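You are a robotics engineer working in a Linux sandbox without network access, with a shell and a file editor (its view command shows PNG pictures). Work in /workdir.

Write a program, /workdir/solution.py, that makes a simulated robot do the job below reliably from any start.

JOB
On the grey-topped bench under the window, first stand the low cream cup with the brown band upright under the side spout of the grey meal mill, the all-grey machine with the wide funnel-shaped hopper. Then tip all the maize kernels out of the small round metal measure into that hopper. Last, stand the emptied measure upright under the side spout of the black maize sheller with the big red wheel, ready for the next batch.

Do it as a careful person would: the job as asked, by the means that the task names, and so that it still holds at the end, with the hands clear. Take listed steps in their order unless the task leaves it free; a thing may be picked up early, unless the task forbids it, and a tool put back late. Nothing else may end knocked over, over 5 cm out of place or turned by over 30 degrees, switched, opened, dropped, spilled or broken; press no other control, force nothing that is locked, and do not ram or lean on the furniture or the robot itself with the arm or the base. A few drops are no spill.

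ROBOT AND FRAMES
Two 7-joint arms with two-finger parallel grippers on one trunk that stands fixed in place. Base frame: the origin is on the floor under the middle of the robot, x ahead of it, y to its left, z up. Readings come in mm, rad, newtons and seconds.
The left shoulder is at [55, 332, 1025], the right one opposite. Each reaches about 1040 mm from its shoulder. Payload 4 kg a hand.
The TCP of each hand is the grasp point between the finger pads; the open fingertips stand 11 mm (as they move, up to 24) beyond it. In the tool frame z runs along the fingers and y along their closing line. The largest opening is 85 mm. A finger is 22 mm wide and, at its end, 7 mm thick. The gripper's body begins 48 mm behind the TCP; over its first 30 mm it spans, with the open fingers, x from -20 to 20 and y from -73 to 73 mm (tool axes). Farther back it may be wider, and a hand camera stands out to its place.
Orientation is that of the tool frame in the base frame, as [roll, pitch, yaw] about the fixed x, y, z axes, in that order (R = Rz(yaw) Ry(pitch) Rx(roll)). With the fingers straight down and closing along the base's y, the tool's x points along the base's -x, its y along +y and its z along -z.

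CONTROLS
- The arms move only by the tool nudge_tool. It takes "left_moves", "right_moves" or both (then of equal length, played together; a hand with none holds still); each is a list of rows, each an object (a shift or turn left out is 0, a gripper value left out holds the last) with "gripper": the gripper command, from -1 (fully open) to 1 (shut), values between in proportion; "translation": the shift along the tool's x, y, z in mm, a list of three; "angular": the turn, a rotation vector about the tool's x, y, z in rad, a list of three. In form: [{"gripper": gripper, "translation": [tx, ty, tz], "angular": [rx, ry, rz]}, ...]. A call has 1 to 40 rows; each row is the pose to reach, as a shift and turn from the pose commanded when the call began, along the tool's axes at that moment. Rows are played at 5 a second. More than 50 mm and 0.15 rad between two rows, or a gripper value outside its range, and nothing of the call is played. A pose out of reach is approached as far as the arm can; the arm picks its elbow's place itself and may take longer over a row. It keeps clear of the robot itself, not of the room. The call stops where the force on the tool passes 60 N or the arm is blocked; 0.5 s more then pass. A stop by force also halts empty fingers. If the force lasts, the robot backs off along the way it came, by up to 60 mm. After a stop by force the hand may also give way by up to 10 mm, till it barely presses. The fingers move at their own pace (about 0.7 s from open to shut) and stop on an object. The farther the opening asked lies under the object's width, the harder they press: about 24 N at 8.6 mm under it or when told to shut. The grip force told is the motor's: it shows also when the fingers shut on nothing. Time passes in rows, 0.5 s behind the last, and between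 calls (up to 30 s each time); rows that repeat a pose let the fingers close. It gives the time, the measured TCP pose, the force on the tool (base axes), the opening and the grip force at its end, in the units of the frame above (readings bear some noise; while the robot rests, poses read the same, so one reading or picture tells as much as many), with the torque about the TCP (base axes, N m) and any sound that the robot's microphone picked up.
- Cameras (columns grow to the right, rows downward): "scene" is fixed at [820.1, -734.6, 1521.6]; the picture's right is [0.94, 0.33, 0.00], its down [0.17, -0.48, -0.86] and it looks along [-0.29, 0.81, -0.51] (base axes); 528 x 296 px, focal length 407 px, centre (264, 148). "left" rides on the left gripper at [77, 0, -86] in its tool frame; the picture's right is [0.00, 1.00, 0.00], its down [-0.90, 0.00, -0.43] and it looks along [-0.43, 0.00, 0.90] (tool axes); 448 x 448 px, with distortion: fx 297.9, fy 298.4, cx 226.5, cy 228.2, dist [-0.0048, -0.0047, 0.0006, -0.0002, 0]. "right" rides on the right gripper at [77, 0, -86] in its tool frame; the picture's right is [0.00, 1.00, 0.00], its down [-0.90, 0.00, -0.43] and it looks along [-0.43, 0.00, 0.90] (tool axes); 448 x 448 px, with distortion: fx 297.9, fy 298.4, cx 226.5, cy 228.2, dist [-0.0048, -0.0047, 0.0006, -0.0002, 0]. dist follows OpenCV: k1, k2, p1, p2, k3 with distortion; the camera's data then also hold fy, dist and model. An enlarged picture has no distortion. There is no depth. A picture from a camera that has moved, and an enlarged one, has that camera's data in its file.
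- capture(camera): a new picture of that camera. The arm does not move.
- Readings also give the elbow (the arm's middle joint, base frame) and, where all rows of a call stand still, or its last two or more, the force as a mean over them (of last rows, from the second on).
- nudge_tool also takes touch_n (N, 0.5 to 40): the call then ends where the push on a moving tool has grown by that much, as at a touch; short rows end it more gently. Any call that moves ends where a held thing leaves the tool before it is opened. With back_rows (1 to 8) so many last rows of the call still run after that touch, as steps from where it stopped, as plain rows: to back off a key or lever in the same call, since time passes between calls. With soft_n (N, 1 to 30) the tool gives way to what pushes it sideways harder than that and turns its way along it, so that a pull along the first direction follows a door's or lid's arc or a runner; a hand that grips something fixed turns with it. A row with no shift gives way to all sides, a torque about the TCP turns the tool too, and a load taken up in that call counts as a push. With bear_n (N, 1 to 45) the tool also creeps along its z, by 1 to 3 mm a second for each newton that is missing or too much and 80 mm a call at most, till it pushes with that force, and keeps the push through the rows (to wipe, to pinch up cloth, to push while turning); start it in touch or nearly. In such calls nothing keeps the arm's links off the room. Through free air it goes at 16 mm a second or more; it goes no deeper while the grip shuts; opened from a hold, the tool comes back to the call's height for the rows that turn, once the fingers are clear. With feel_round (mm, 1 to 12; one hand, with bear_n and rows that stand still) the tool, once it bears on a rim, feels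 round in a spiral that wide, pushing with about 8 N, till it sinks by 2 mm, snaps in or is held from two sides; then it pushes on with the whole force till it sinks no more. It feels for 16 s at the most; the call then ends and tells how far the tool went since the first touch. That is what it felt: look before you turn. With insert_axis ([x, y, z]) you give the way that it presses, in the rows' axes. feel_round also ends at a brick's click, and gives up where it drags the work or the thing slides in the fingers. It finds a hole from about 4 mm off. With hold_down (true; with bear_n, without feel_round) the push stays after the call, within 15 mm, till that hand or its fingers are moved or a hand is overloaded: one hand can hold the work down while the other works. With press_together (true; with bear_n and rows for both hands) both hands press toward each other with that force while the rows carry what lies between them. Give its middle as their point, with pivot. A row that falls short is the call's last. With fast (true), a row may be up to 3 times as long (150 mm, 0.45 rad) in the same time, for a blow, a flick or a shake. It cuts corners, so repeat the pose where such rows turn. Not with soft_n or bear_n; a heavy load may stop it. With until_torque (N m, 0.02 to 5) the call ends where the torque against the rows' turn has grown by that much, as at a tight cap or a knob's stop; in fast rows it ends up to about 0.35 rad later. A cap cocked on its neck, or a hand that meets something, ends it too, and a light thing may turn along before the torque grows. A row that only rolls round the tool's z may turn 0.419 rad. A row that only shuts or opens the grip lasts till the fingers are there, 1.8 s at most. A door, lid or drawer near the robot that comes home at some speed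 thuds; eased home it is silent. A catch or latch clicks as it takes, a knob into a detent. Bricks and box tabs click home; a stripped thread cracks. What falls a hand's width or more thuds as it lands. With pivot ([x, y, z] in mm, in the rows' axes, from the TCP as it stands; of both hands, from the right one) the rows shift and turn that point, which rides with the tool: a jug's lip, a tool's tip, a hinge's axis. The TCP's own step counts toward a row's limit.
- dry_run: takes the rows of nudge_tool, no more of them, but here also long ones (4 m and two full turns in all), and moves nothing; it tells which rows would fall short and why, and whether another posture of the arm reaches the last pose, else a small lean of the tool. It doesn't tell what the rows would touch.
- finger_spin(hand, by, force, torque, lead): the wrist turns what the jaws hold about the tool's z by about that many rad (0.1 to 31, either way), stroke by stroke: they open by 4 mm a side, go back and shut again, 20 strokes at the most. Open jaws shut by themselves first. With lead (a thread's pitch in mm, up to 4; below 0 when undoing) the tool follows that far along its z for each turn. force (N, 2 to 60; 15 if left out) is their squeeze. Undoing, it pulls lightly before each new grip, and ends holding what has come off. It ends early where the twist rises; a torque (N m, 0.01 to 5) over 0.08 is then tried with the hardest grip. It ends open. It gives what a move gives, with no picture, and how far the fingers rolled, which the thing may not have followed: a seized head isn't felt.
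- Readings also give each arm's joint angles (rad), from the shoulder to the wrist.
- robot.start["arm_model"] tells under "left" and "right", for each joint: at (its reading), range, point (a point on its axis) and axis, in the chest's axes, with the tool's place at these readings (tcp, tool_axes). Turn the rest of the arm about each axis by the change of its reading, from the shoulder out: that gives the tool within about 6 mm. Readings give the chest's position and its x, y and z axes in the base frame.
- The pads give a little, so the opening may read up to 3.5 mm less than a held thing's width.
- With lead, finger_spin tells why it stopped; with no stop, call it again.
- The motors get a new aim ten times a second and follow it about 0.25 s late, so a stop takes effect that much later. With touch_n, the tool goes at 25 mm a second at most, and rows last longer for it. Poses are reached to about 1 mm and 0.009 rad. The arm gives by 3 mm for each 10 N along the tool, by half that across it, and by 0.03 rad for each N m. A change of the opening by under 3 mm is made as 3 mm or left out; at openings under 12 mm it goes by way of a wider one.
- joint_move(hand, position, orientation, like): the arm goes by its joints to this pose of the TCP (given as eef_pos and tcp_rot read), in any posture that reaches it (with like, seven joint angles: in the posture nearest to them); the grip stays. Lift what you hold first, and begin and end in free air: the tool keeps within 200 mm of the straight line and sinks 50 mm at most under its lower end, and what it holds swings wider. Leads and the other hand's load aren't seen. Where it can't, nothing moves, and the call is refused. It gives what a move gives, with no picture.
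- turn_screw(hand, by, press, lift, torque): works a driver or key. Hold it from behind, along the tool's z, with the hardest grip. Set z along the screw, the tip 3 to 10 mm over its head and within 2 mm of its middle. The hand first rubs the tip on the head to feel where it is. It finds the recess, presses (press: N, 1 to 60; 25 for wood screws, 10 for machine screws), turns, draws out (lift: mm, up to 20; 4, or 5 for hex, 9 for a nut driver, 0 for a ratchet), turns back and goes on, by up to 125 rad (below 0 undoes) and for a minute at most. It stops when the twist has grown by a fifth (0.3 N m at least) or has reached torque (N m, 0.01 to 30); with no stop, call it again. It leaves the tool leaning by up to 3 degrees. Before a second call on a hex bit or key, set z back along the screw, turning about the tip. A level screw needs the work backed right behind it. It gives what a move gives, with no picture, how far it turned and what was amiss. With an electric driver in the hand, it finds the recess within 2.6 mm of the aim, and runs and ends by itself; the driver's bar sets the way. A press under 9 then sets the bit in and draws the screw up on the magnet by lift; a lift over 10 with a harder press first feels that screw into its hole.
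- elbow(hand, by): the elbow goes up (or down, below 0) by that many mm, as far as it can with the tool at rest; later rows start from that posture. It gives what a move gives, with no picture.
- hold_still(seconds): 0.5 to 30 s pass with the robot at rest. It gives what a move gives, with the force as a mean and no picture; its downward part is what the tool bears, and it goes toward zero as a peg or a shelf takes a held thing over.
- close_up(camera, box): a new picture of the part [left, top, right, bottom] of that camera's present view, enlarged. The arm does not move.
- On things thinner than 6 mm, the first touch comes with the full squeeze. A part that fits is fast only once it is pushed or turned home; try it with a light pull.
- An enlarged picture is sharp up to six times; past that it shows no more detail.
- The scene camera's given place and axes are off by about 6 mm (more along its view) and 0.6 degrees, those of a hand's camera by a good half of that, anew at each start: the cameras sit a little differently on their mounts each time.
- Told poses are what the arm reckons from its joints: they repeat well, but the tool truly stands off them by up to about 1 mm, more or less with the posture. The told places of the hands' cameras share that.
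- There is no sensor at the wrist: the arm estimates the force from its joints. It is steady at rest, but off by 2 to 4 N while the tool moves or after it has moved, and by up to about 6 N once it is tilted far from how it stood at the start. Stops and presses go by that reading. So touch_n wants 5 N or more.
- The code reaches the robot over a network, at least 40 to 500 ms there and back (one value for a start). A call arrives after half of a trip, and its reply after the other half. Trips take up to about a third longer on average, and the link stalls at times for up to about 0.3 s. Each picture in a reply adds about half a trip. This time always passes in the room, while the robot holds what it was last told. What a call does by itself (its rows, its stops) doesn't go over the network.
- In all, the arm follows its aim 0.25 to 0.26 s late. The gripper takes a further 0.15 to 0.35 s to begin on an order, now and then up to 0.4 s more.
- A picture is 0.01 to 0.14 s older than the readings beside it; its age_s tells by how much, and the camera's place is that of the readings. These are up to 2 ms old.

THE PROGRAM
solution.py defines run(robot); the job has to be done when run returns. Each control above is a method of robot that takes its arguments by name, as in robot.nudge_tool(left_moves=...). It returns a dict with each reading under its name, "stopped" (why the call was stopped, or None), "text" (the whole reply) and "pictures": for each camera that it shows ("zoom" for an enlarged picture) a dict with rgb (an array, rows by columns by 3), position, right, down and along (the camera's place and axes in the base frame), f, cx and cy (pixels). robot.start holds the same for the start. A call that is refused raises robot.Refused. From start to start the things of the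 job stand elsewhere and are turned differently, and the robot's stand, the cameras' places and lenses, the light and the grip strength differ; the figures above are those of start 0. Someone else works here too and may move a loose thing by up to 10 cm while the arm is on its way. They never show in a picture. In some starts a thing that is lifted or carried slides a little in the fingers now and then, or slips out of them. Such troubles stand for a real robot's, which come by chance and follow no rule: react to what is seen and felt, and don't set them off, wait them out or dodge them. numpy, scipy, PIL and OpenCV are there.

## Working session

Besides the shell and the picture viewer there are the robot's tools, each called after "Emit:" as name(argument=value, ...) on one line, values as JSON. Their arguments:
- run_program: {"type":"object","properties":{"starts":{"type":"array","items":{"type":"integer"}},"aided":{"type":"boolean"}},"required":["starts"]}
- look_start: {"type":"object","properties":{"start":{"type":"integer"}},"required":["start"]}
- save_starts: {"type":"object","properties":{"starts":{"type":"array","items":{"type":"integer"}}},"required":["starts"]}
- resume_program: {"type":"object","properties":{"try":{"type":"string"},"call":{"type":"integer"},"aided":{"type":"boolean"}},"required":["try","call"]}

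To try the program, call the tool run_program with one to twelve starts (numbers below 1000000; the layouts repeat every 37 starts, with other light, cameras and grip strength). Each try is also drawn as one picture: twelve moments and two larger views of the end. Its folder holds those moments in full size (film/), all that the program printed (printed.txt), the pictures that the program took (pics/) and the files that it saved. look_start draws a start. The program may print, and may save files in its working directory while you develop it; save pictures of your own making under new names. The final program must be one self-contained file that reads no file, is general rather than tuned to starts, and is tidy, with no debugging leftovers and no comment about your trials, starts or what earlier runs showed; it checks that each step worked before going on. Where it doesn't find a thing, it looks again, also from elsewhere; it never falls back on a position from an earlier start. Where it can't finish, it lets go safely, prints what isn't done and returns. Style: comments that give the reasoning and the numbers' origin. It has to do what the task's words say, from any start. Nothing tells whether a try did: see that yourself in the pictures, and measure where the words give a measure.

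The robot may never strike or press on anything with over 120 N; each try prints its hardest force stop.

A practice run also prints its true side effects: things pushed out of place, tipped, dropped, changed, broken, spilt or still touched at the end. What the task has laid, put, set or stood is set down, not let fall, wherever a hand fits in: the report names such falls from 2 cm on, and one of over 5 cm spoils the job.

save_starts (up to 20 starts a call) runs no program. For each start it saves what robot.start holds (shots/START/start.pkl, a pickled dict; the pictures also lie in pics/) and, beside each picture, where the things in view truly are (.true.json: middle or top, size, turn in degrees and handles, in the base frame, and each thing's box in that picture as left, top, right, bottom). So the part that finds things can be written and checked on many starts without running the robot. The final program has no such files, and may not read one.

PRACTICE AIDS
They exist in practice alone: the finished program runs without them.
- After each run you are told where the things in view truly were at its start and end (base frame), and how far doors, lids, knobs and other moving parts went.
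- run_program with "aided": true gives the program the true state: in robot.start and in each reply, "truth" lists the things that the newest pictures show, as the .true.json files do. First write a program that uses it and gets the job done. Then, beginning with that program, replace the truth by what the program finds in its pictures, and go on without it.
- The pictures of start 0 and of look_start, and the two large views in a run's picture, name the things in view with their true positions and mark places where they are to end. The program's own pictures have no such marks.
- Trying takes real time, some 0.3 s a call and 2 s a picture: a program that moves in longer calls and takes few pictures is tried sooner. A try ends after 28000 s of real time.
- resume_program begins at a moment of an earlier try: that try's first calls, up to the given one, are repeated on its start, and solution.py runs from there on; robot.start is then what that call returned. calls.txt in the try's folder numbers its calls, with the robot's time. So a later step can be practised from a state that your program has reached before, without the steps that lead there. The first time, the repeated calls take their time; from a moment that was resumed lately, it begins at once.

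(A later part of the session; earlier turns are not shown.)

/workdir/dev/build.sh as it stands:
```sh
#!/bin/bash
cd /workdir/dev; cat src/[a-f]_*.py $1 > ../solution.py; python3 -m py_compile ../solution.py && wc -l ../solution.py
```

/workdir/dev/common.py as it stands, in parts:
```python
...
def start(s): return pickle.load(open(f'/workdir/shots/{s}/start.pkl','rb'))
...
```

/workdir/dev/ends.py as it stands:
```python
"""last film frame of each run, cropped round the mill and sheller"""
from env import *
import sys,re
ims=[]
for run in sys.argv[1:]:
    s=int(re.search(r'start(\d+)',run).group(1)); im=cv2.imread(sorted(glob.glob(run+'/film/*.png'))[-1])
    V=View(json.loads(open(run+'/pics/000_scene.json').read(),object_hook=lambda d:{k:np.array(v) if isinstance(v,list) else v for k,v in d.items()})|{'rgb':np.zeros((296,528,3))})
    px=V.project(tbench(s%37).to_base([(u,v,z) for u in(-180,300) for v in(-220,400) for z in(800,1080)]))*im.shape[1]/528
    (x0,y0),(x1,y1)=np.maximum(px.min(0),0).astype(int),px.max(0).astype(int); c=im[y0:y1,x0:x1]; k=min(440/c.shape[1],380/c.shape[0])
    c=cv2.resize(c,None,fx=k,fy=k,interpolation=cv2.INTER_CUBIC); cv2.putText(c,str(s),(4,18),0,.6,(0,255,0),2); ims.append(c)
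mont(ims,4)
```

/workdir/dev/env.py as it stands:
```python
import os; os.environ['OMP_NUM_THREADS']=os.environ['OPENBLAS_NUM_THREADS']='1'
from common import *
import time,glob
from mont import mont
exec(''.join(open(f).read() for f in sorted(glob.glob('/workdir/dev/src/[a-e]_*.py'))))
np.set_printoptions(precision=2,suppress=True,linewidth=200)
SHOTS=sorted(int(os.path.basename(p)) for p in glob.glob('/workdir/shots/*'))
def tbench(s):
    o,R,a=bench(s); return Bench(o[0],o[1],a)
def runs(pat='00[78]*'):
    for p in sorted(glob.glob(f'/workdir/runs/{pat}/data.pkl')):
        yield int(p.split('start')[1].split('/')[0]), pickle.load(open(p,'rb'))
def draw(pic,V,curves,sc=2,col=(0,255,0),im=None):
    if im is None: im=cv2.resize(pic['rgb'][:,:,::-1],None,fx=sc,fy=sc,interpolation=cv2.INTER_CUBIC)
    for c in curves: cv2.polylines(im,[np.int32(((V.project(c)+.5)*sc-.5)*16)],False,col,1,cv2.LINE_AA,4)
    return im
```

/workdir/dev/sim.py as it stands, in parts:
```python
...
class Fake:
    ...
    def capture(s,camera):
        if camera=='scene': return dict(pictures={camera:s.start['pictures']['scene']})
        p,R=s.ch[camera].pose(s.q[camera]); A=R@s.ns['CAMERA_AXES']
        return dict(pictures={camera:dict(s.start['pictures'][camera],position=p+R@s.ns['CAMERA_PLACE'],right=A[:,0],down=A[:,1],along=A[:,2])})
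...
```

Emit:
run_program(starts=[446,449,451,452,454,457,464,467,468,475,477,478])

```text
start 446: the program ran to its end; ended at 197 s after 122 calls; force stops 0; side effects: none; picture: runs/030_start446/film.png
truly, at the start (base frame, mm): cider cup middle [706.0, -3.0, 829.0], turned 141.0 degrees; meal mill cup spot top [650.0, -268.0, 800.0], turned -90.0 degrees; maize measure middle [917.0, -9.0, 835.0], turned -123.0 degrees; meal mill hopper middle [650.0, -150.0, 1029.0], turned -90.0 degrees; sheller cup spot top [650.0, 100.0, 800.0], turned -90.0 degrees; sheller crank middle [588.0, 240.0, 945.0], turned to -0.0 degrees (shut 0.0, open 360.0); sausage filler crank middle [528.0, -450.0, 862.0], turned to 0.0 degrees (shut 0.0, open 360.0); meal mill crank middle [545.0, -150.0, 875.0], turned to 0.0 degrees (shut 0.0, open 360.0)
truly, at the end (base frame, mm): cider cup middle [642.0, -259.0, 829.0], turned 149.0 degrees; meal mill cup spot top [650.0, -268.0, 800.0], turned -90.0 degrees; maize measure middle [652.0, 100.0, 835.0], turned -74.0 degrees; meal mill hopper middle [650.0, -150.0, 1029.0], turned -90.0 degrees; sheller cup spot top [650.0, 100.0, 800.0], turned -90.0 degrees; sheller crank middle [588.0, 240.0, 945.0], turned to -0.0 degrees (shut 0.0, open 360.0); sausage filler crank middle [528.0, -450.0, 862.0], turned to 0.0 degrees (shut 0.0, open 360.0); meal mill crank middle [545.0, -150.0, 875.0], turned to 0.0 degrees (shut 0.0, open 360.0)
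truly, parts that move: sheller crank turns from 0 (shut) to 360 (open) degrees: -0 at the start, -0 to -0 on the way, -0 at the end; sausage filler crank turns from 0 (shut) to 360 (open) degrees: 0 at the start, 0 to 0 on the way, 0 at the end; meal mill crank turns from 0 (shut) to 360 (open) degrees: 0 at the start, 0 to 0 on the way, 0 at the end; separator milk cock turns from 0 (shut) to 30 (open) degrees: -0 at the start, -0 to -0 on the way, -0 at the end; separator crank turns from 0 (shut) to 360 (open) degrees: 0 at the start, 0 to 0 on the way, 0 at the end
The job is done.

start 449: the program ran to its end; ended at 192 s after 131 calls; force stops 0; side effects: none; picture: runs/030_start449/film.png
truly, at the start (base frame, mm): cider cup middle [976.0, 135.0, 829.0], turned 169.0 degrees; meal mill cup spot top [750.0, -168.0, 800.0], turned -90.0 degrees; maize measure middle [807.0, 168.0, 835.0], turned 94.0 degrees; meal mill hopper middle [750.0, -50.0, 1029.0], turned -90.0 degrees; sheller cup spot top [750.0, 200.0, 800.0], turned -90.0 degrees; sheller crank middle [688.0, 340.0, 945.0], turned to -0.0 degrees (shut 0.0, open 360.0); sausage filler crank middle [628.0, -350.0, 862.0], turned to 0.0 degrees (shut 0.0, open 360.0)
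truly, at the end (base frame, mm): cider cup middle [732.0, -163.0, 829.0], turned 166.0 degrees; meal mill cup spot top [750.0, -168.0, 800.0], turned -90.0 degrees; maize measure middle [753.0, 207.0, 835.0], turned 93.0 degrees; meal mill hopper middle [750.0, -50.0, 1029.0], turned -90.0 degrees; sheller crank middle [688.0, 340.0, 945.0], turned to -0.0 degrees (shut 0.0, open 360.0); sausage filler crank middle [628.0, -350.0, 862.0], turned to 0.0 degrees (shut 0.0, open 360.0)
truly, parts that move: sheller crank turns from 0 (shut) to 360 (open) degrees: -0 at the start, -0 to -0 on the way, -0 at the end; sausage filler crank turns from 0 (shut) to 360 (open) degrees: 0 at the start, 0 to 0 on the way, 0 at the end; meal mill crank turns from 0 (shut) to 360 (open) degrees: 0 at the start, 0 to 0 on the way, 0 at the end
The job is done.

start 451: the program ran to its end; ended at 206 s after 134 calls; force stops 0; side effects: none; picture: runs/030_start451/film.png
truly, at the start (base frame, mm): cider cup middle [800.0, 247.0, 829.0], turned -107.0 degrees; meal mill cup spot top [650.0, -68.0, 800.0], turned -90.0 degrees; maize measure middle [789.0, 439.0, 835.0], turned -61.0 degrees; meal mill hopper middle [650.0, 50.0, 1029.0], turned -90.0 degrees; sheller cup spot top [650.0, 300.0, 800.0], turned -90.0 degrees; sheller crank middle [588.0, 440.0, 945.0], turned to -0.0 degrees (shut 0.0, open 360.0); sausage filler crank middle [528.0, -250.0, 862.0], turned to 0.0 degrees (shut 0.0, open 360.0); meal mill crank middle [545.0, 50.0, 875.0], turned to 0.0 degrees (shut 0.0, open 360.0)
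truly, at the end (base frame, mm): cider cup middle [641.0, -76.0, 829.0], turned -136.0 degrees; meal mill cup spot top [650.0, -68.0, 800.0], turned -90.0 degrees; maize measure middle [649.0, 301.0, 835.0], turned -83.0 degrees; meal mill hopper middle [650.0, 50.0, 1029.0], turned -90.0 degrees; sheller crank middle [588.0, 440.0, 945.0], turned to -0.0 degrees (shut 0.0, open 360.0); sausage filler crank middle [528.0, -250.0, 862.0], turned to 0.0 degrees (shut 0.0, open 360.0); meal mill crank middle [545.0, 50.0, 875.0], turned to 0.0 degrees (shut 0.0, open 360.0)
truly, parts that move: sheller crank turns from 0 (shut) to 360 (open) degrees: -0 at the start, -0 to -0 on the way, -0 at the end; sausage filler crank turns from 0 (shut) to 360 (open) degrees: 0 at the start, 0 to 0 on the way, 0 at the end; meal mill crank turns from 0 (shut) to 360 (open) degrees: 0 at the start, 0 to 0 on the way, 0 at the end; separator milk cock turns from 0 (shut) to 30 (open) degrees: -0 at the start, -0 to -0 on the way, -0 at the end
The job is done.

start 452: the program ran to its end; ended at 216 s after 125 calls; force stops 0; side effects: none; picture: runs/030_start452/film.png
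truly, at the start (base frame, mm): cider cup middle [794.0, 240.0, 829.0], turned 144.0 degrees; meal mill cup spot top [700.0, -118.0, 800.0], turned -90.0 degrees; maize measure middle [955.0, 186.0, 835.0], turned 69.0 degrees; meal mill hopper middle [700.0, 0.0, 1029.0], turned -90.0 degrees; sheller cup spot top [700.0, 250.0, 800.0], turned -90.0 degrees; sheller crank middle [638.0, 390.0, 945.0], turned to -0.0 degrees (shut 0.0, open 360.0); sausage filler crank middle [578.0, -300.0, 862.0], turned to 0.0 degrees (shut 0.0, open 360.0)
truly, at the end (base frame, mm): cider cup middle [691.0, -108.0, 829.0], turned 138.0 degrees; meal mill cup spot top [700.0, -118.0, 800.0], turned -90.0 degrees; maize measure middle [701.0, 253.0, 835.0], turned 100.0 degrees; meal mill hopper middle [700.0, 0.0, 1029.0], turned -90.0 degrees; sheller crank middle [638.0, 390.0, 945.0], turned to -0.0 degrees (shut 0.0, open 360.0); sausage filler crank middle [578.0, -300.0, 862.0], turned to 0.0 degrees (shut 0.0, open 360.0)
truly, parts that move: sheller crank turns from 0 (shut) to 360 (open) degrees: -0 at the start, -0 to -0 on the way, -0 at the end; sausage filler crank turns from 0 (shut) to 360 (open) degrees: 0 at the start, 0 to 0 on the way, 0 at the end; meal mill crank turns from 0 (shut) to 360 (open) degrees: 0 at the start, 0 to 0 on the way, 0 at the end
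The job is done.

start 454: the program ran to its end; ended at 275 s after 145 calls; force stops 0; side effects: none; picture: runs/030_start454/film.png
truly, at the start (base frame, mm): cider cup middle [948.0, -52.0, 829.0], turned -170.0 degrees; meal mill cup spot top [650.0, -268.0, 800.0], turned -90.0 degrees; maize measure middle [785.0, 6.0, 835.0], turned -102.0 degrees; meal mill hopper middle [650.0, -150.0, 1029.0], turned -90.0 degrees; sheller cup spot top [650.0, 100.0, 800.0], turned -90.0 degrees; sheller crank middle [588.0, 240.0, 945.0], turned to -0.0 degrees (shut 0.0, open 360.0); sausage filler crank middle [528.0, -450.0, 862.0], turned to 0.0 degrees (shut 0.0, open 360.0); meal mill crank middle [545.0, -150.0, 875.0], turned to 0.0 degrees (shut 0.0, open 360.0)
truly, at the end (base frame, mm): cider cup middle [631.0, -264.0, 829.0], turned 165.0 degrees; meal mill cup spot top [650.0, -268.0, 800.0], turned -90.0 degrees; maize measure middle [651.0, 102.0, 835.0], turned -45.0 degrees; meal mill hopper middle [650.0, -150.0, 1029.0], turned -90.0 degrees; sheller cup spot top [650.0, 100.0, 800.0], turned -90.0 degrees; sheller crank middle [588.0, 240.0, 945.0], turned to -0.0 degrees (shut 0.0, open 360.0); sausage filler crank middle [528.0, -450.0, 862.0], turned to 0.0 degrees (shut 0.0, open 360.0); meal mill crank middle [545.0, -150.0, 875.0], turned to 0.0 degrees (shut 0.0, open 360.0)
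truly, parts that move: sheller crank turns from 0 (shut) to 360 (open) degrees: -0 at the start, -0 to -0 on the way, -0 at the end; sausage filler crank turns from 0 (shut) to 360 (open) degrees: 0 at the start, 0 to 0 on the way, 0 at the end; meal mill crank turns from 0 (shut) to 360 (open) degrees: 0 at the start, 0 to 0 on the way, 0 at the end
The job is done.

start 457: the program ran to its end; ended at 402 s after 230 calls; force stops 0; side effects: none; picture: runs/030_start457/film.png
truly, at the start (base frame, mm): cider cup middle [441.0, 702.0, 829.0], turned 132.0 degrees; meal mill cup spot top [578.0, 412.0, 800.0], turned -45.0 degrees; maize measure middle [669.0, 815.0, 835.0], turned -169.0 degrees; meal mill hopper middle [495.0, 495.0, 1029.0], turned -45.0 degrees; sheller cup spot top [318.0, 672.0, 800.0], turned -45.0 degrees; sheller crank middle [175.0, 727.0, 945.0], turned to -0.0 degrees (shut 0.0, open 360.0); meal mill crank middle [420.0, 420.0, 875.0], turned to 0.0 degrees (shut 0.0, open 360.0)
truly, at the end (base frame, mm): cider cup middle [583.0, 404.0, 829.0], turned -60.0 degrees; meal mill cup spot top [578.0, 412.0, 800.0], turned -45.0 degrees; maize measure middle [317.0, 671.0, 835.0], turned 152.0 degrees; meal mill hopper middle [495.0, 495.0, 1029.0], turned -45.0 degrees; sheller crank middle [175.0, 727.0, 945.0], turned to -0.0 degrees (shut 0.0, open 360.0); meal mill crank middle [420.0, 420.0, 875.0], turned to 0.0 degrees (shut 0.0, open 360.0)
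truly, parts that move: sheller crank turns from 0 (shut) to 360 (open) degrees: -0 at the start, -0 to -0 on the way, -0 at the end; meal mill crank turns from 0 (shut) to 360 (open) degrees: 0 at the start, 0 to 0 on the way, 0 at the end; sausage filler crank turns from 0 (shut) to 360 (open) degrees: 0 at the start, 0 to 0 on the way, 0 at the end; egg lamp switch turns from -12 (shut) to 12 (open) degrees: -12 at the start, -12 to -12 on the way, -12 at the end
Setback: the measure slid in the fingers and was set down again.
Setback: the measure has slipped out of the fingers.
Setback: the measure has slipped out of the fingers.
The job is done.

start 464: the program ran to its end; ended at 326 s after 183 calls; force stops 0; side effects: none; picture: runs/030_start464/film.png
truly, at the start (base frame, mm): cider cup middle [998.0, -29.0, 829.0], turned 180.0 degrees; meal mill cup spot top [650.0, -268.0, 800.0], turned -90.0 degrees; maize measure middle [724.0, 17.0, 835.0], turned 111.0 degrees; meal mill hopper middle [650.0, -150.0, 1029.0], turned -90.0 degrees; sheller cup spot top [650.0, 100.0, 800.0], turned -90.0 degrees; sheller crank middle [588.0, 240.0, 945.0], turned to -0.0 degrees (shut 0.0, open 360.0); sausage filler crank middle [528.0, -450.0, 862.0], turned to 0.0 degrees (shut 0.0, open 360.0); meal mill crank middle [545.0, -150.0, 875.0], turned to 0.0 degrees (shut 0.0, open 360.0)
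truly, at the end (base frame, mm): cider cup middle [640.0, -267.0, 829.0], turned 165.0 degrees; meal mill cup spot top [650.0, -268.0, 800.0], turned -90.0 degrees; maize measure middle [650.0, 99.0, 835.0], turned 162.0 degrees; meal mill hopper middle [650.0, -150.0, 1029.0], turned -90.0 degrees; sheller crank middle [588.0, 240.0, 945.0], turned to -0.0 degrees (shut 0.0, open 360.0); sausage filler crank middle [528.0, -450.0, 862.0], turned to 0.0 degrees (shut 0.0, open 360.0); meal mill crank middle [545.0, -150.0, 875.0], turned to 0.0 degrees (shut 0.0, open 360.0)
truly, parts that move: sheller crank turns from 0 (shut) to 360 (open) degrees: -0 at the start, -0 to -0 on the way, -0 at the end; sausage filler crank turns from 0 (shut) to 360 (open) degrees: 0 at the start, 0 to 0 on the way, 0 at the end; meal mill crank turns from 0 (shut) to 360 (open) degrees: 0 at the start, 0 to 0 on the way, 0 at the end
Setback: the measure has slipped out of the fingers.
The job is done.

start 467: the program ran to its end; ended at 313 s after 180 calls; force stops 0; side effects: none; picture: runs/030_start467/film.png
truly, at the start (base frame, mm): cider cup middle [1006.0, -58.0, 829.0], turned 70.0 degrees; meal mill cup spot top [700.0, -318.0, 800.0], turned -90.0 degrees; maize measure middle [828.0, 2.0, 835.0], turned -99.0 degrees; meal mill hopper middle [700.0, -200.0, 1029.0], turned -90.0 degrees; sheller cup spot top [700.0, 50.0, 800.0], turned -90.0 degrees; sheller crank middle [638.0, 190.0, 945.0], turned to -0.0 degrees (shut 0.0, open 360.0); meal mill crank middle [595.0, -200.0, 875.0], turned to 0.0 degrees (shut 0.0, open 360.0); sausage filler crank middle [578.0, -500.0, 862.0], turned to 0.0 degrees (shut 0.0, open 360.0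)
truly, at the end (base frame, mm): cider cup middle [686.0, -311.0, 829.0], turned 151.0 degrees; meal mill cup spot top [700.0, -318.0, 800.0], turned -90.0 degrees; maize measure middle [699.0, 50.0, 835.0], turned -62.0 degrees; meal mill hopper middle [700.0, -200.0, 1029.0], turned -90.0 degrees; sheller cup spot top [700.0, 50.0, 800.0], turned -90.0 degrees; sheller crank middle [638.0, 190.0, 945.0], turned to -0.0 degrees (shut 0.0, open 360.0); meal mill crank middle [595.0, -200.0, 875.0], turned to 0.0 degrees (shut 0.0, open 360.0); sausage filler crank middle [578.0, -500.0, 862.0], turned to 0.0 degrees (shut 0.0, open 360.0)
truly, parts that move: sheller crank turns from 0 (shut) to 360 (open) degrees: -0 at the start, -0 to -0 on the way, -0 at the end; meal mill crank turns from 0 (shut) to 360 (open) degrees: 0 at the start, 0 to 0 on the way, 0 at the end; sausage filler crank turns from 0 (shut) to 360 (open) degrees: 0 at the start, 0 to 0 on the way, 0 at the end
The job is done.

start 468: the program ran to its end; ended at 327 s after 177 calls; force stops 0; side effects: none; picture: runs/030_start468/film.png
truly, at the start (base frame, mm): cider cup middle [963.0, 153.0, 829.0], turned 83.0 degrees; meal mill cup spot top [650.0, -168.0, 800.0], turned -90.0 degrees; maize measure middle [769.0, 202.0, 835.0], turned 8.0 degrees; meal mill hopper middle [650.0, -50.0, 1029.0], turned -90.0 degrees; sheller cup spot top [650.0, 200.0, 800.0], turned -90.0 degrees; sheller crank middle [588.0, 340.0, 945.0], turned to -0.0 degrees (shut 0.0, open 360.0); sausage filler crank middle [528.0, -350.0, 862.0], turned to 0.0 degrees (shut 0.0, open 360.0); meal mill crank middle [545.0, -50.0, 875.0], turned to 0.0 degrees (shut 0.0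, open 360.0)
truly, at the end (base frame, mm): cider cup middle [660.0, -162.0, 829.0], turned 41.0 degrees; meal mill cup spot top [650.0, -168.0, 800.0], turned -90.0 degrees; maize measure middle [653.0, 199.0, 835.0], turned -28.0 degrees; meal mill hopper middle [650.0, -50.0, 1029.0], turned -90.0 degrees; sheller crank middle [588.0, 340.0, 945.0], turned to -0.0 degrees (shut 0.0, open 360.0); sausage filler crank middle [528.0, -350.0, 862.0], turned to 0.0 degrees (shut 0.0, open 360.0); meal mill crank middle [545.0, -50.0, 875.0], turned to 0.0 degrees (shut 0.0, open 360.0)
truly, parts that move: sheller crank turns from 0 (shut) to 360 (open) degrees: -0 at the start, -0 to -0 on the way, -0 at the end; sausage filler crank turns from 0 (shut) to 360 (open) degrees: 0 at the start, 0 to 0 on the way, 0 at the end; meal mill crank turns from 0 (shut) to 360 (open) degrees: 0 at the start, 0 to 0 on the way, 0 at the end
Setback: the cup is no longer where it stood.
Setback: stopped (left hand): the arm was blocked; the commanded pose is now the measured one.
Setback: the measure has slipped out of the fingers.
The job is done.

start 475: the program ran to its end; ended at 219 s after 131 calls; force stops 0; side effects: none; picture: runs/030_start475/film.png
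truly, at the start (base frame, mm): cider cup middle [789.0, 139.0, 829.0], turned -58.0 degrees; maize measure middle [986.0, 167.0, 835.0], turned -118.0 degrees; meal mill hopper middle [700.0, 0.0, 1029.0], turned -90.0 degrees; sheller cup spot top [700.0, 250.0, 800.0], turned -90.0 degrees; sheller crank middle [638.0, 390.0, 945.0], turned to -0.0 degrees (shut 0.0, open 360.0); sausage filler crank middle [578.0, -300.0, 862.0], turned to 0.0 degrees (shut 0.0, open 360.0)
truly, at the end (base frame, mm): cider cup middle [710.0, -129.0, 829.0], turned -51.0 degrees; maize measure middle [708.0, 254.0, 835.0], turned -78.0 degrees; meal mill hopper middle [700.0, 0.0, 1029.0], turned -90.0 degrees; sheller crank middle [638.0, 390.0, 945.0], turned to -0.0 degrees (shut 0.0, open 360.0); sausage filler crank middle [578.0, -300.0, 862.0], turned to 0.0 degrees (shut 0.0, open 360.0)
truly, parts that move: sheller crank turns from 0 (shut) to 360 (open) degrees: -0 at the start, -0 to -0 on the way, -0 at the end; sausage filler crank turns from 0 (shut) to 360 (open) degrees: 0 at the start, 0 to 0 on the way, 0 at the end; meal mill crank turns from 0 (shut) to 360 (open) degrees: 0 at the start, 0 to 0 on the way, 0 at the end
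The job is done.

start 477: the program ran to its end; ended at 255 s after 169 calls; force stops 0; side effects: none; picture: runs/030_start477/film.png
truly, at the start (base frame, mm): cider cup middle [665.0, 655.0, 829.0], turned -52.0 degrees; meal mill cup spot top [649.0, 412.0, 800.0], turned -45.0 degrees; maize measure middle [383.0, 865.0, 835.0], turned -116.0 degrees; meal mill hopper middle [566.0, 495.0, 1029.0], turned -45.0 degrees; sheller cup spot top [389.0, 672.0, 800.0], turned -45.0 degrees; sheller crank middle [246.0, 727.0, 945.0], turned to -0.0 degrees (shut 0.0, open 360.0)
truly, at the end (base frame, mm): cider cup middle [659.0, 421.0, 829.0], turned 23.0 degrees; meal mill cup spot top [649.0, 412.0, 800.0], turned -45.0 degrees; maize measure middle [386.0, 679.0, 835.0], turned -167.0 degrees; meal mill hopper middle [566.0, 495.0, 1029.0], turned -45.0 degrees; sheller cup spot top [389.0, 672.0, 800.0], turned -45.0 degrees; sheller crank middle [246.0, 727.0, 945.0], turned to -0.0 degrees (shut 0.0, open 360.0)
truly, parts that move: sheller crank turns from 0 (shut) to 360 (open) degrees: -0 at the start, -0 to -0 on the way, -0 at the end; meal mill crank turns from 0 (shut) to 360 (open) degrees: 0 at the start, 0 to 0 on the way, 0 at the end; sausage filler crank turns from 0 (shut) to 360 (open) degrees: 0 at the start, 0 to 0 on the way, 0 at the end; separator milk cock turns from 0 (shut) to 30 (open) degrees: -0 at the start, -0 to -0 on the way, -0 at the end
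Setback: the measure slid in the fingers and was set down again.
The job is done.

start 478: the program ran to its end; ended at 221 s after 118 calls; force stops 0; side effects: none; picture: runs/030_start478/film.png
truly, at the start (base frame, mm): cider cup middle [393.0, 770.0, 829.0], turned -60.0 degrees; meal mill cup spot top [508.0, 482.0, 800.0], turned -45.0 degrees; maize measure middle [519.0, 840.0, 835.0], turned -11.0 degrees; meal mill hopper middle [424.0, 566.0, 1029.0], turned -45.0 degrees; sheller cup spot top [247.0, 742.0, 800.0], turned -45.0 degrees; sheller crank middle [105.0, 797.0, 945.0], turned to -0.0 degrees (shut 0.0, open 360.0); meal mill crank middle [350.0, 491.0, 875.0], turned to 0.0 degrees (shut 0.0, open 360.0)
truly, at the end (base frame, mm): cider cup middle [519.0, 478.0, 829.0], turned -48.0 degrees; meal mill cup spot top [508.0, 482.0, 800.0], turned -45.0 degrees; maize measure middle [246.0, 744.0, 835.0], turned 49.0 degrees; meal mill hopper middle [424.0, 566.0, 1029.0], turned -45.0 degrees; sheller cup spot top [247.0, 742.0, 800.0], turned -45.0 degrees; sheller crank middle [105.0, 797.0, 945.0], turned to -0.0 degrees (shut 0.0, open 360.0); meal mill crank middle [350.0, 491.0, 875.0], turned to 0.0 degrees (shut 0.0, open 360.0)
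truly, parts that move: sheller crank turns from 0 (shut) to 360 (open) degrees: -0 at the start, -0 to -0 on the way, -0 at the end; meal mill crank turns from 0 (shut) to 360 (open) degrees: 0 at the start, 0 to 0 on the way, 0 at the end; sausage filler crank turns from 0 (shut) to 360 (open) degrees: 0 at the start, 0 to 0 on the way, 0 at the end
The job is done.
```

```bash
cd /workdir/dev; python3 ends.py ../runs/030_*; cut -c1-110 ../runs/030_start468/calls.txt | awk '{printf "%s:%s %s; ", $1,$2,substr($4,1,1)}'; echo; ls ../runs/030_start468/pics | grep png | tr '\n' ' '; ls ../runs/030_start468/film; cat ../runs/030_start468/printed.txt
```

```text
1:1.7 c; 2:4.0 n; 3:7.2 j; 4:10.2 j; 5:13.3 j; 6:15.6 j; 7:17.3 n; 8:17.6 c; 9:19.4 n; 10:22.6 j; 11:25.6 j; 12:28.4 j; 13:30.1 j; 14:31.9 n; 15:32.1 c; 16:39.6 n; 17:42.3 j; 18:43.9 j; 19:45.3 j; 20:46.7 j; 21:48.1 j; 22:49.3 j; 23:50.5 j; 24:52.5 j; 25:53.9 j; 26:55.2 j; 27:55.5 c; 28:58.6 j; 29:60.1 n; 30:60.4 c; 31:66.3 n; 32:67.8 j; 33:70.0 j; 34:71.5 j; 35:73.1 j; 36:74.4 j; 37:75.8 j; 38:76.0 c; 39:77.2 n; 40:81.0 n; 41:82.6 n; 42:83.8 n; 43:84.3 c; 44:96.3 j; 45:97.3 n; 46:106.8 j; 47:108.6 j; 48:111.4 j; 49:113.2 j; 50:114.8 j; 51:116.4 j; 52:119.0 j; 53:119.3 c; 54:120.6 n; 55:121.6 j; 56:121.9 c; 57:123.1 n; 58:125.7 n; 59:127.3 n; 60:129.1 n; 61:129.4 c; 62:137.7 j; 63:140.6 j; 64:142.5 j; 65:144.7 j; 66:146.0 j; 67:147.4 j; 68:148.6 j; 69:149.9 j; 70:151.0 j; 71:152.3 j; 72:152.6 c; 73:153.7 n; 74:157.1 n; 75:158.7 n; 76:159.9 n; 77:160.1 c; 78:163.3 j; 79:165.4 j; 80:165.8 c; 81:167.9 j; 82:168.2 c; 83:170.2 j; 84:171.9 j; 85:172.2 c; 86:172.7 c; 87:174.6 j; 88:176.5 j; 89:178.4 j; 90:180.1 j; 91:181.5 j; 92:182.8 j; 93:184.0 j; 94:185.2 j; 95:186.4 j; 96:187.6 j; 97:188.9 j; 98:190.6 h; 99:191.8 j; 100:193.2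 j; 101:194.4 j; 102:195.6 j; 103:196.9 j; 104:198.2 j; 105:199.6 j; 106:201.3 j; 107:203.1 j; 108:205.0 j; 109:206.8 j; 110:207.1 c; 111:207.5 c; 112:211.2 j; 113:213.0 j; 114:215.1 j; 115:216.6 j; 116:217.6 n; 117:219.4 n; 118:221.2 j; 119:223.4 j; 120:225.2 n; 121:225.5 c; 122:227.6 n; 123:230.7 j; 124:233.1 j; 125:234.9 n; 126:235.2 c; 127:237.1 n; 128:240.3 j; 129:243.2 j; 130:245.2 j; 131:247.3 j; 132:248.5 j; 133:250.1 n; 134:250.3 c; 135:256.4 n; 136:259.6 j; 137:261.6 j; 138:263.6 j; 139:265.0 j; 140:266.4 j; 141:267.8 j; 142:268.1 c; 143:269.3 n; 144:272.4 n; 145:274.0 n; 146:275.3 n; 147:275.5 c; 148:277.5 j; 149:277.8 c; 150:279.3 j; 151:280.4 j; 152:280.8 c; 153:282.0 n; 154:284.1 n; 155:285.7 n; 156:287.5 n; 157:287.8 c; 158:290.7 j; 159:293.8 j; 160:296.1 j; 161:297.9 n; 162:298.2 c; 163:300.3 n; 164:303.4 j; 165:305.5 j; 166:307.5 n; 167:307.9 c; 168:310.2 n; 169:312.9 j; 170:314.6 j; 171:316.6 n; 172:316.9 c; 173:318.9 n; 174:322.0 j; 175:324.0 j; 176:325.4 j; 177:326.9 j; 
000_left.png 000_right.png 000_scene.png 001_scene.png 010_left.png 020_left.png 035_left.png 039_left.png 049_left.png 056_left.png 069_left.png 073_left.png 079_left.png 092_left.png 098_left.png 102_left.png 104_left.png 108_left.png 109_left.png 136_left.png 137_left.png 148_left.png 154_left.png 163_left.png 172_left.png 178_left.png 180_left.png 183_left.png 189_left.png 194_left.png 200_left.png 205_left.png 00_0s.png
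01_13s.png
02_40s.png
03_59s.png
04_77s.png
05_107s.png
06_138s.png
07_163s.png
08_192s.png
09_228s.png
10_287s.png
11_327s.png
Setback: the cup is no longer where it stood.
Setback: stopped (left hand): the arm was blocked; the commanded pose is now the measured one.
Setback: the measure has slipped out of the fingers.
The job is done.
```

View /workdir/dev/m.png

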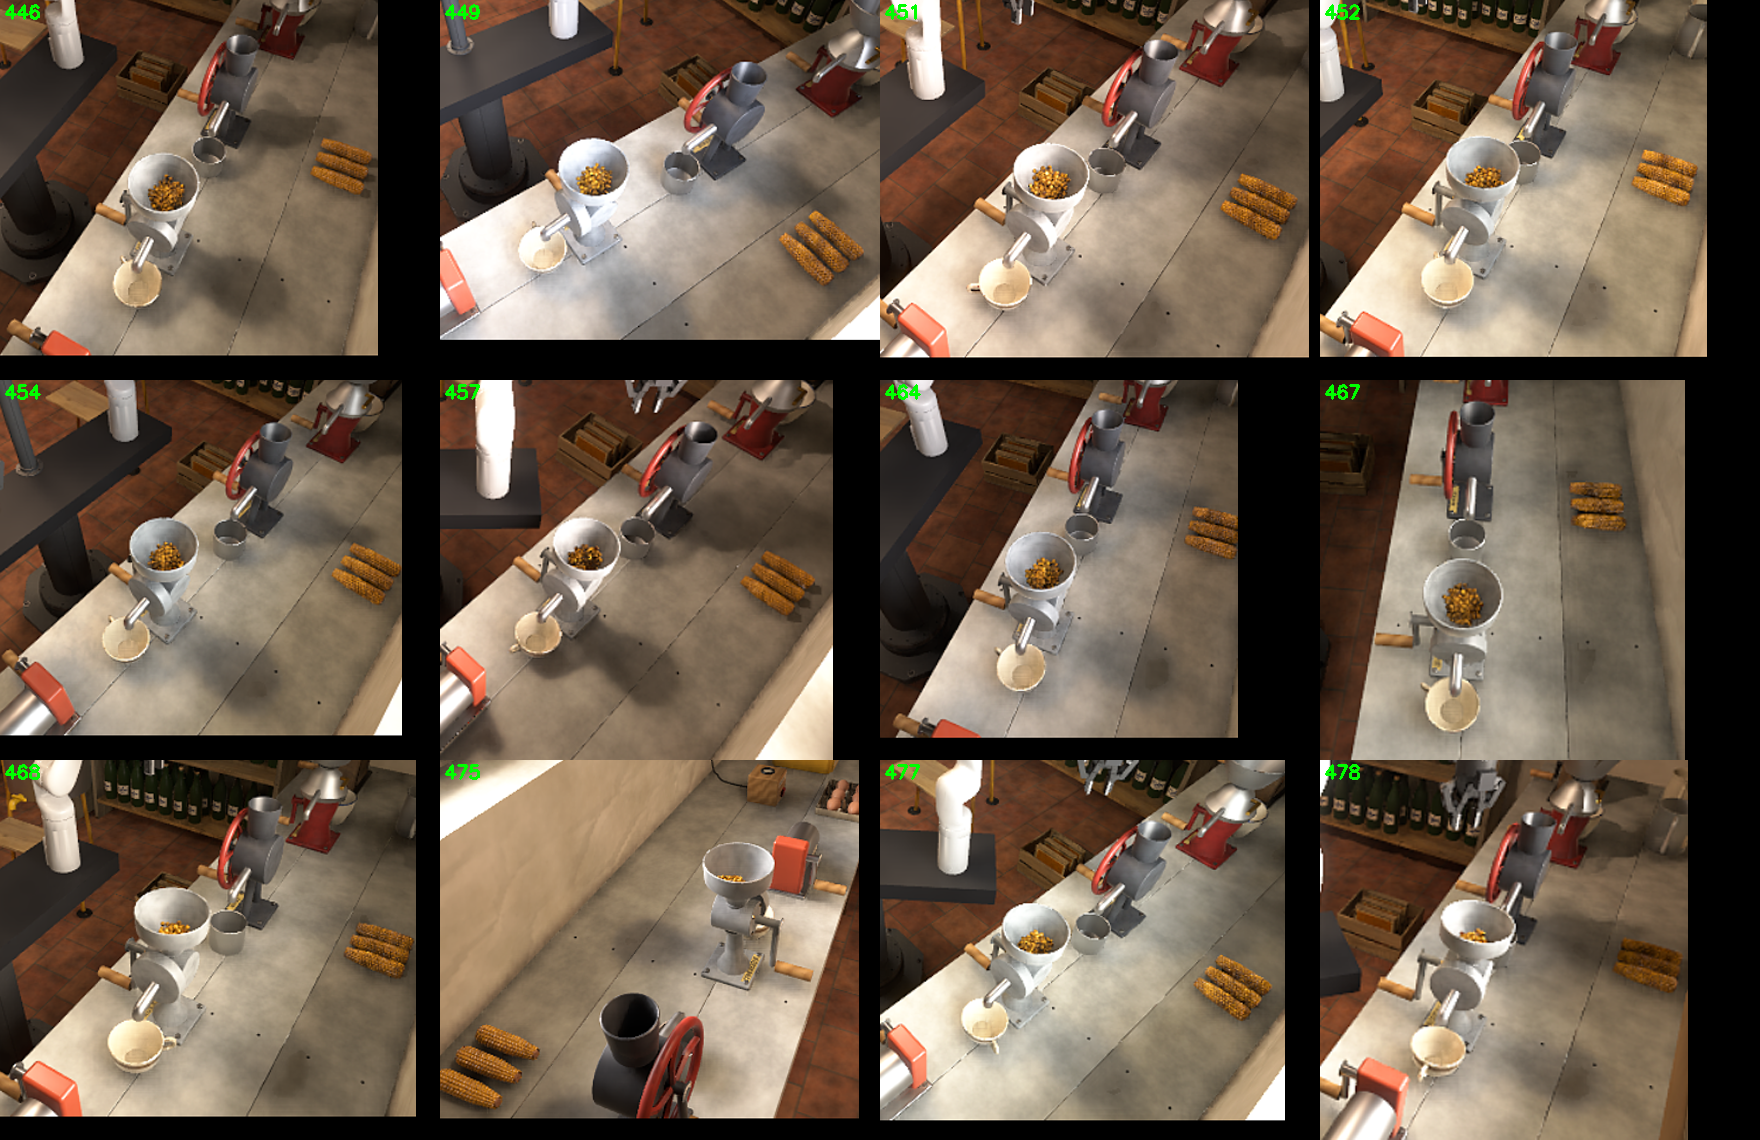

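View /workdir/runs/030_start468/film.png

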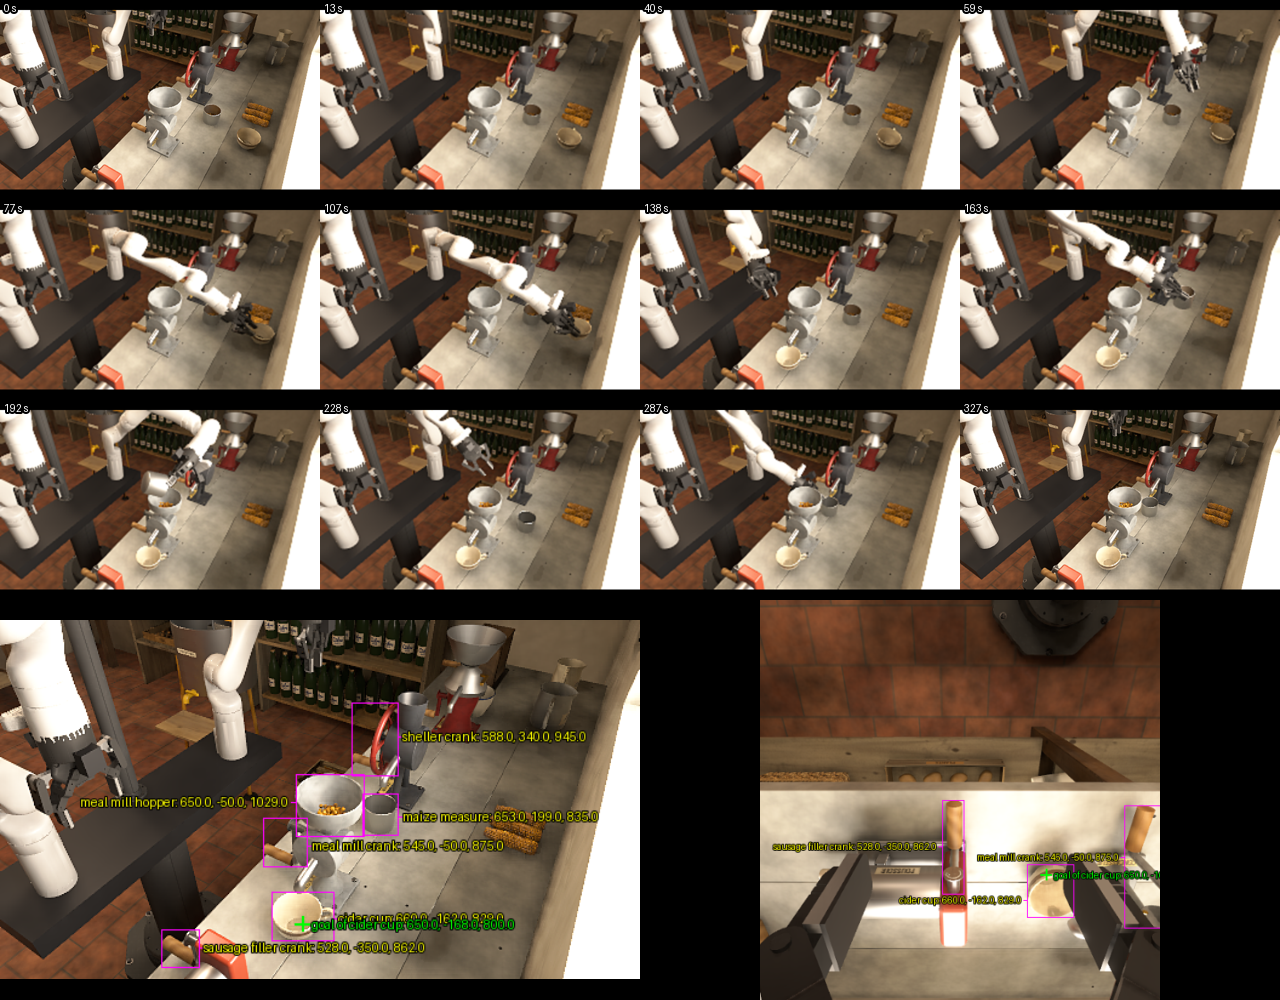

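```bash
cd /workdir/dev; cat > ../solution.py <<'E'
import pickle
def run(robot):
    print(robot.start['text'][:900])
    pickle.dump({k:v for k,v in robot.start.items() if k!='pictures'},open('r.pkl','wb'))
    robot.close_up(camera='scene',box=[230,60,490,240]); robot.capture(camera='left')
E
```

```text
(no output)
```

Emit:
resume_program(try="030_start468", call=44)

```text
start 468: the program ran to its end; ended at 97 s after 2 calls; force stops 0; side effects: feed cup is still touched; feed cup does not stay where it was left; picture: runs/031_start468/film.png
truly, at the start (base frame, mm): cider cup middle [963.0, 153.0, 829.0], turned 83.0 degrees; meal mill cup spot top [650.0, -168.0, 800.0], turned -90.0 degrees; maize measure middle [769.0, 202.0, 835.0], turned 8.0 degrees; meal mill hopper middle [650.0, -50.0, 1029.0], turned -90.0 degrees; sheller cup spot top [650.0, 200.0, 800.0], turned -90.0 degrees; sheller crank middle [588.0, 340.0, 945.0], turned to -0.0 degrees (shut 0.0, open 360.0); sausage filler crank middle [528.0, -350.0, 862.0], turned to 0.0 degrees (shut 0.0, open 360.0); meal mill crank middle [545.0, -50.0, 875.0], turned to 0.0 degrees (shut 0.0, open 360.0)
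truly, at the end (base frame, mm): cider cup middle [969.0, 151.0, 861.0], turned 79.0 degrees; meal mill cup spot top [650.0, -168.0, 800.0], turned -90.0 degrees; maize measure middle [769.0, 202.0, 835.0], turned 8.0 degrees; meal mill hopper middle [650.0, -50.0, 1029.0], turned -90.0 degrees; sheller cup spot top [650.0, 200.0, 800.0], turned -90.0 degrees; maize cob middle [957.0, 300.0, 817.0], turned -90.0 degrees; maize cob middle [957.0, 350.0, 817.0], turned -90.0 degrees; sausage filler crank middle [528.0, -350.0, 862.0], turned to 0.0 degrees (shut 0.0, open 360.0); maize cob middle [957.0, 400.0, 817.0], turned -90.0 degrees; meal mill crank middle [545.0, -50.0, 875.0], turned to 0.0 degrees (shut 0.0, open 360.0)
truly, parts that move: sheller crank turns from 0 (shut) to 360 (open) degrees: -0 at the start, -0 to -0 on the way, -0 at the end; sausage filler crank turns from 0 (shut) to 360 (open) degrees: 0 at the start, 0 to 0 on the way, 0 at the end; meal mill crank turns from 0 (shut) to 360 (open) degrees: 0 at the start, 0 to 0 on the way, 0 at the end
time: 96.3
left_eef_pos: [965.0, 86.6, 905.3]
left_tcp_rot: [-2.791, -0.887, -0.241]
left_contact_force: [0.3, 7.0, -4.7]
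left_torque: [-0.19, -0.46, -0.51]
left_grip_width: 6.8
left_finger_force: 27.4
left_joint angles: [0.538, 1.37, 0.876, 0.351, -0.283, 0.745, -0.459]
left_elbow: [418.9, 124.9, 1104.0]
right_eef_pos: [374.7, -335.1, 1128.8]
right_tcp_rot: [-3.141, 0.0, -3.14]
right_contact_force: [1.4, 0.4, 0.3]
right_torque: [-0.06, 0.25, 0.27]
right_grip_width: 85.2
right_finger_force: 0.0
right_joint angles: [1.822, -0.485, 1.225, 1.62, 0.457, 1.684, 2.56]
right_elbow: [117.0, -512.1, 1399.8]
the left wrist leant on something, up to 43 N
chest position: [0.6, 0.3, 1024.9]
chest axes: [[1.0, -0.0001, -0.0005], [0.0001, 1.0, -0.0005], [0.0005, 0.0005, 1.0]]
stops so far: 1
stopped (left hand): the arm was blocked; the commanded pose is now the measured one
```

Emit:
resume_program(try="030_start468", call=42)

```text
start 468: the program ran to its end; ended at 85 s after 2 calls; force stops 0; side effects: feed cup is still touched; picture: runs/032_start468/film.png
truly, at the start (base frame, mm): cider cup middle [963.0, 153.0, 829.0], turned 83.0 degrees; meal mill cup spot top [650.0, -168.0, 800.0], turned -90.0 degrees; maize measure middle [769.0, 202.0, 835.0], turned 8.0 degrees; meal mill hopper middle [650.0, -50.0, 1029.0], turned -90.0 degrees; sheller cup spot top [650.0, 200.0, 800.0], turned -90.0 degrees; sheller crank middle [588.0, 340.0, 945.0], turned to -0.0 degrees (shut 0.0, open 360.0); sausage filler crank middle [528.0, -350.0, 862.0], turned to 0.0 degrees (shut 0.0, open 360.0); meal mill crank middle [545.0, -50.0, 875.0], turned to 0.0 degrees (shut 0.0, open 360.0)
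truly, at the end (base frame, mm): cider cup middle [1004.0, 210.0, 846.0], turned 83.0 degrees; meal mill cup spot top [650.0, -168.0, 800.0], turned -90.0 degrees; maize measure middle [769.0, 202.0, 835.0], turned 8.0 degrees; meal mill hopper middle [650.0, -50.0, 1029.0], turned -90.0 degrees; sheller cup spot top [650.0, 200.0, 800.0], turned -90.0 degrees; maize cob middle [957.0, 300.0, 817.0], turned -90.0 degrees; maize cob middle [957.0, 350.0, 817.0], turned -90.0 degrees; maize cob middle [957.0, 400.0, 817.0], turned -90.0 degrees; sausage filler crank middle [528.0, -350.0, 862.0], turned to 0.0 degrees (shut 0.0, open 360.0); meal mill crank middle [545.0, -50.0, 875.0], turned to 0.0 degrees (shut 0.0, open 360.0)
truly, parts that move: sheller crank turns from 0 (shut) to 360 (open) degrees: -0 at the start, -0 to -0 on the way, -0 at the end; sausage filler crank turns from 0 (shut) to 360 (open) degrees: 0 at the start, 0 to 0 on the way, 0 at the end; meal mill crank turns from 0 (shut) to 360 (open) degrees: 0 at the start, 0 to 0 on the way, 0 at the end
time: 83.8
left_eef_pos: [1000.3, 152.3, 879.5]
left_tcp_rot: [-2.852, -0.953, -0.15]
left_contact_force: [-2.0, -0.2, -4.8]
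left_torque: [0.16, -0.37, -0.01]
left_grip_width: 7.2
left_finger_force: 27.5
left_joint angles: [0.44, 1.424, 0.878, 0.351, -0.318, 0.616, -0.478]
left_elbow: [439.9, 158.9, 1082.0]
right_eef_pos: [373.9, -335.1, 1129.0]
right_tcp_rot: [-3.141, 0.0, -3.14]
right_contact_force: [0.2, 1.2, 0.1]
right_torque: [-0.07, 0.15, 0.19]
right_grip_width: 85.2
right_finger_force: 0.0
right_joint angles: [1.822, -0.483, 1.225, 1.621, 0.456, 1.684, 2.56]
right_elbow: [117.0, -512.1, 1399.8]
left joints allow a turn about the tool's z of: [3.665, -2.618]
chest position: [0.3, -0.1, 1024.9]
chest axes: [[1.0, 0.0, -0.0001], [0.0, 1.0, 0.0], [0.0001, 0.0, 1.0]]
```

```bash
cd /workdir/dev; ./build.sh; md5sum ../solution.py; ls -d ../runs/03[12]*; ls ../runs/031*/pics | grep png
```

```text
1719 ../solution.py
0d605ea2db70b7b13991085a0756139b  ../solution.py
../runs/031_start468
../runs/032_start468
060_zoom.png
061_left.png
```

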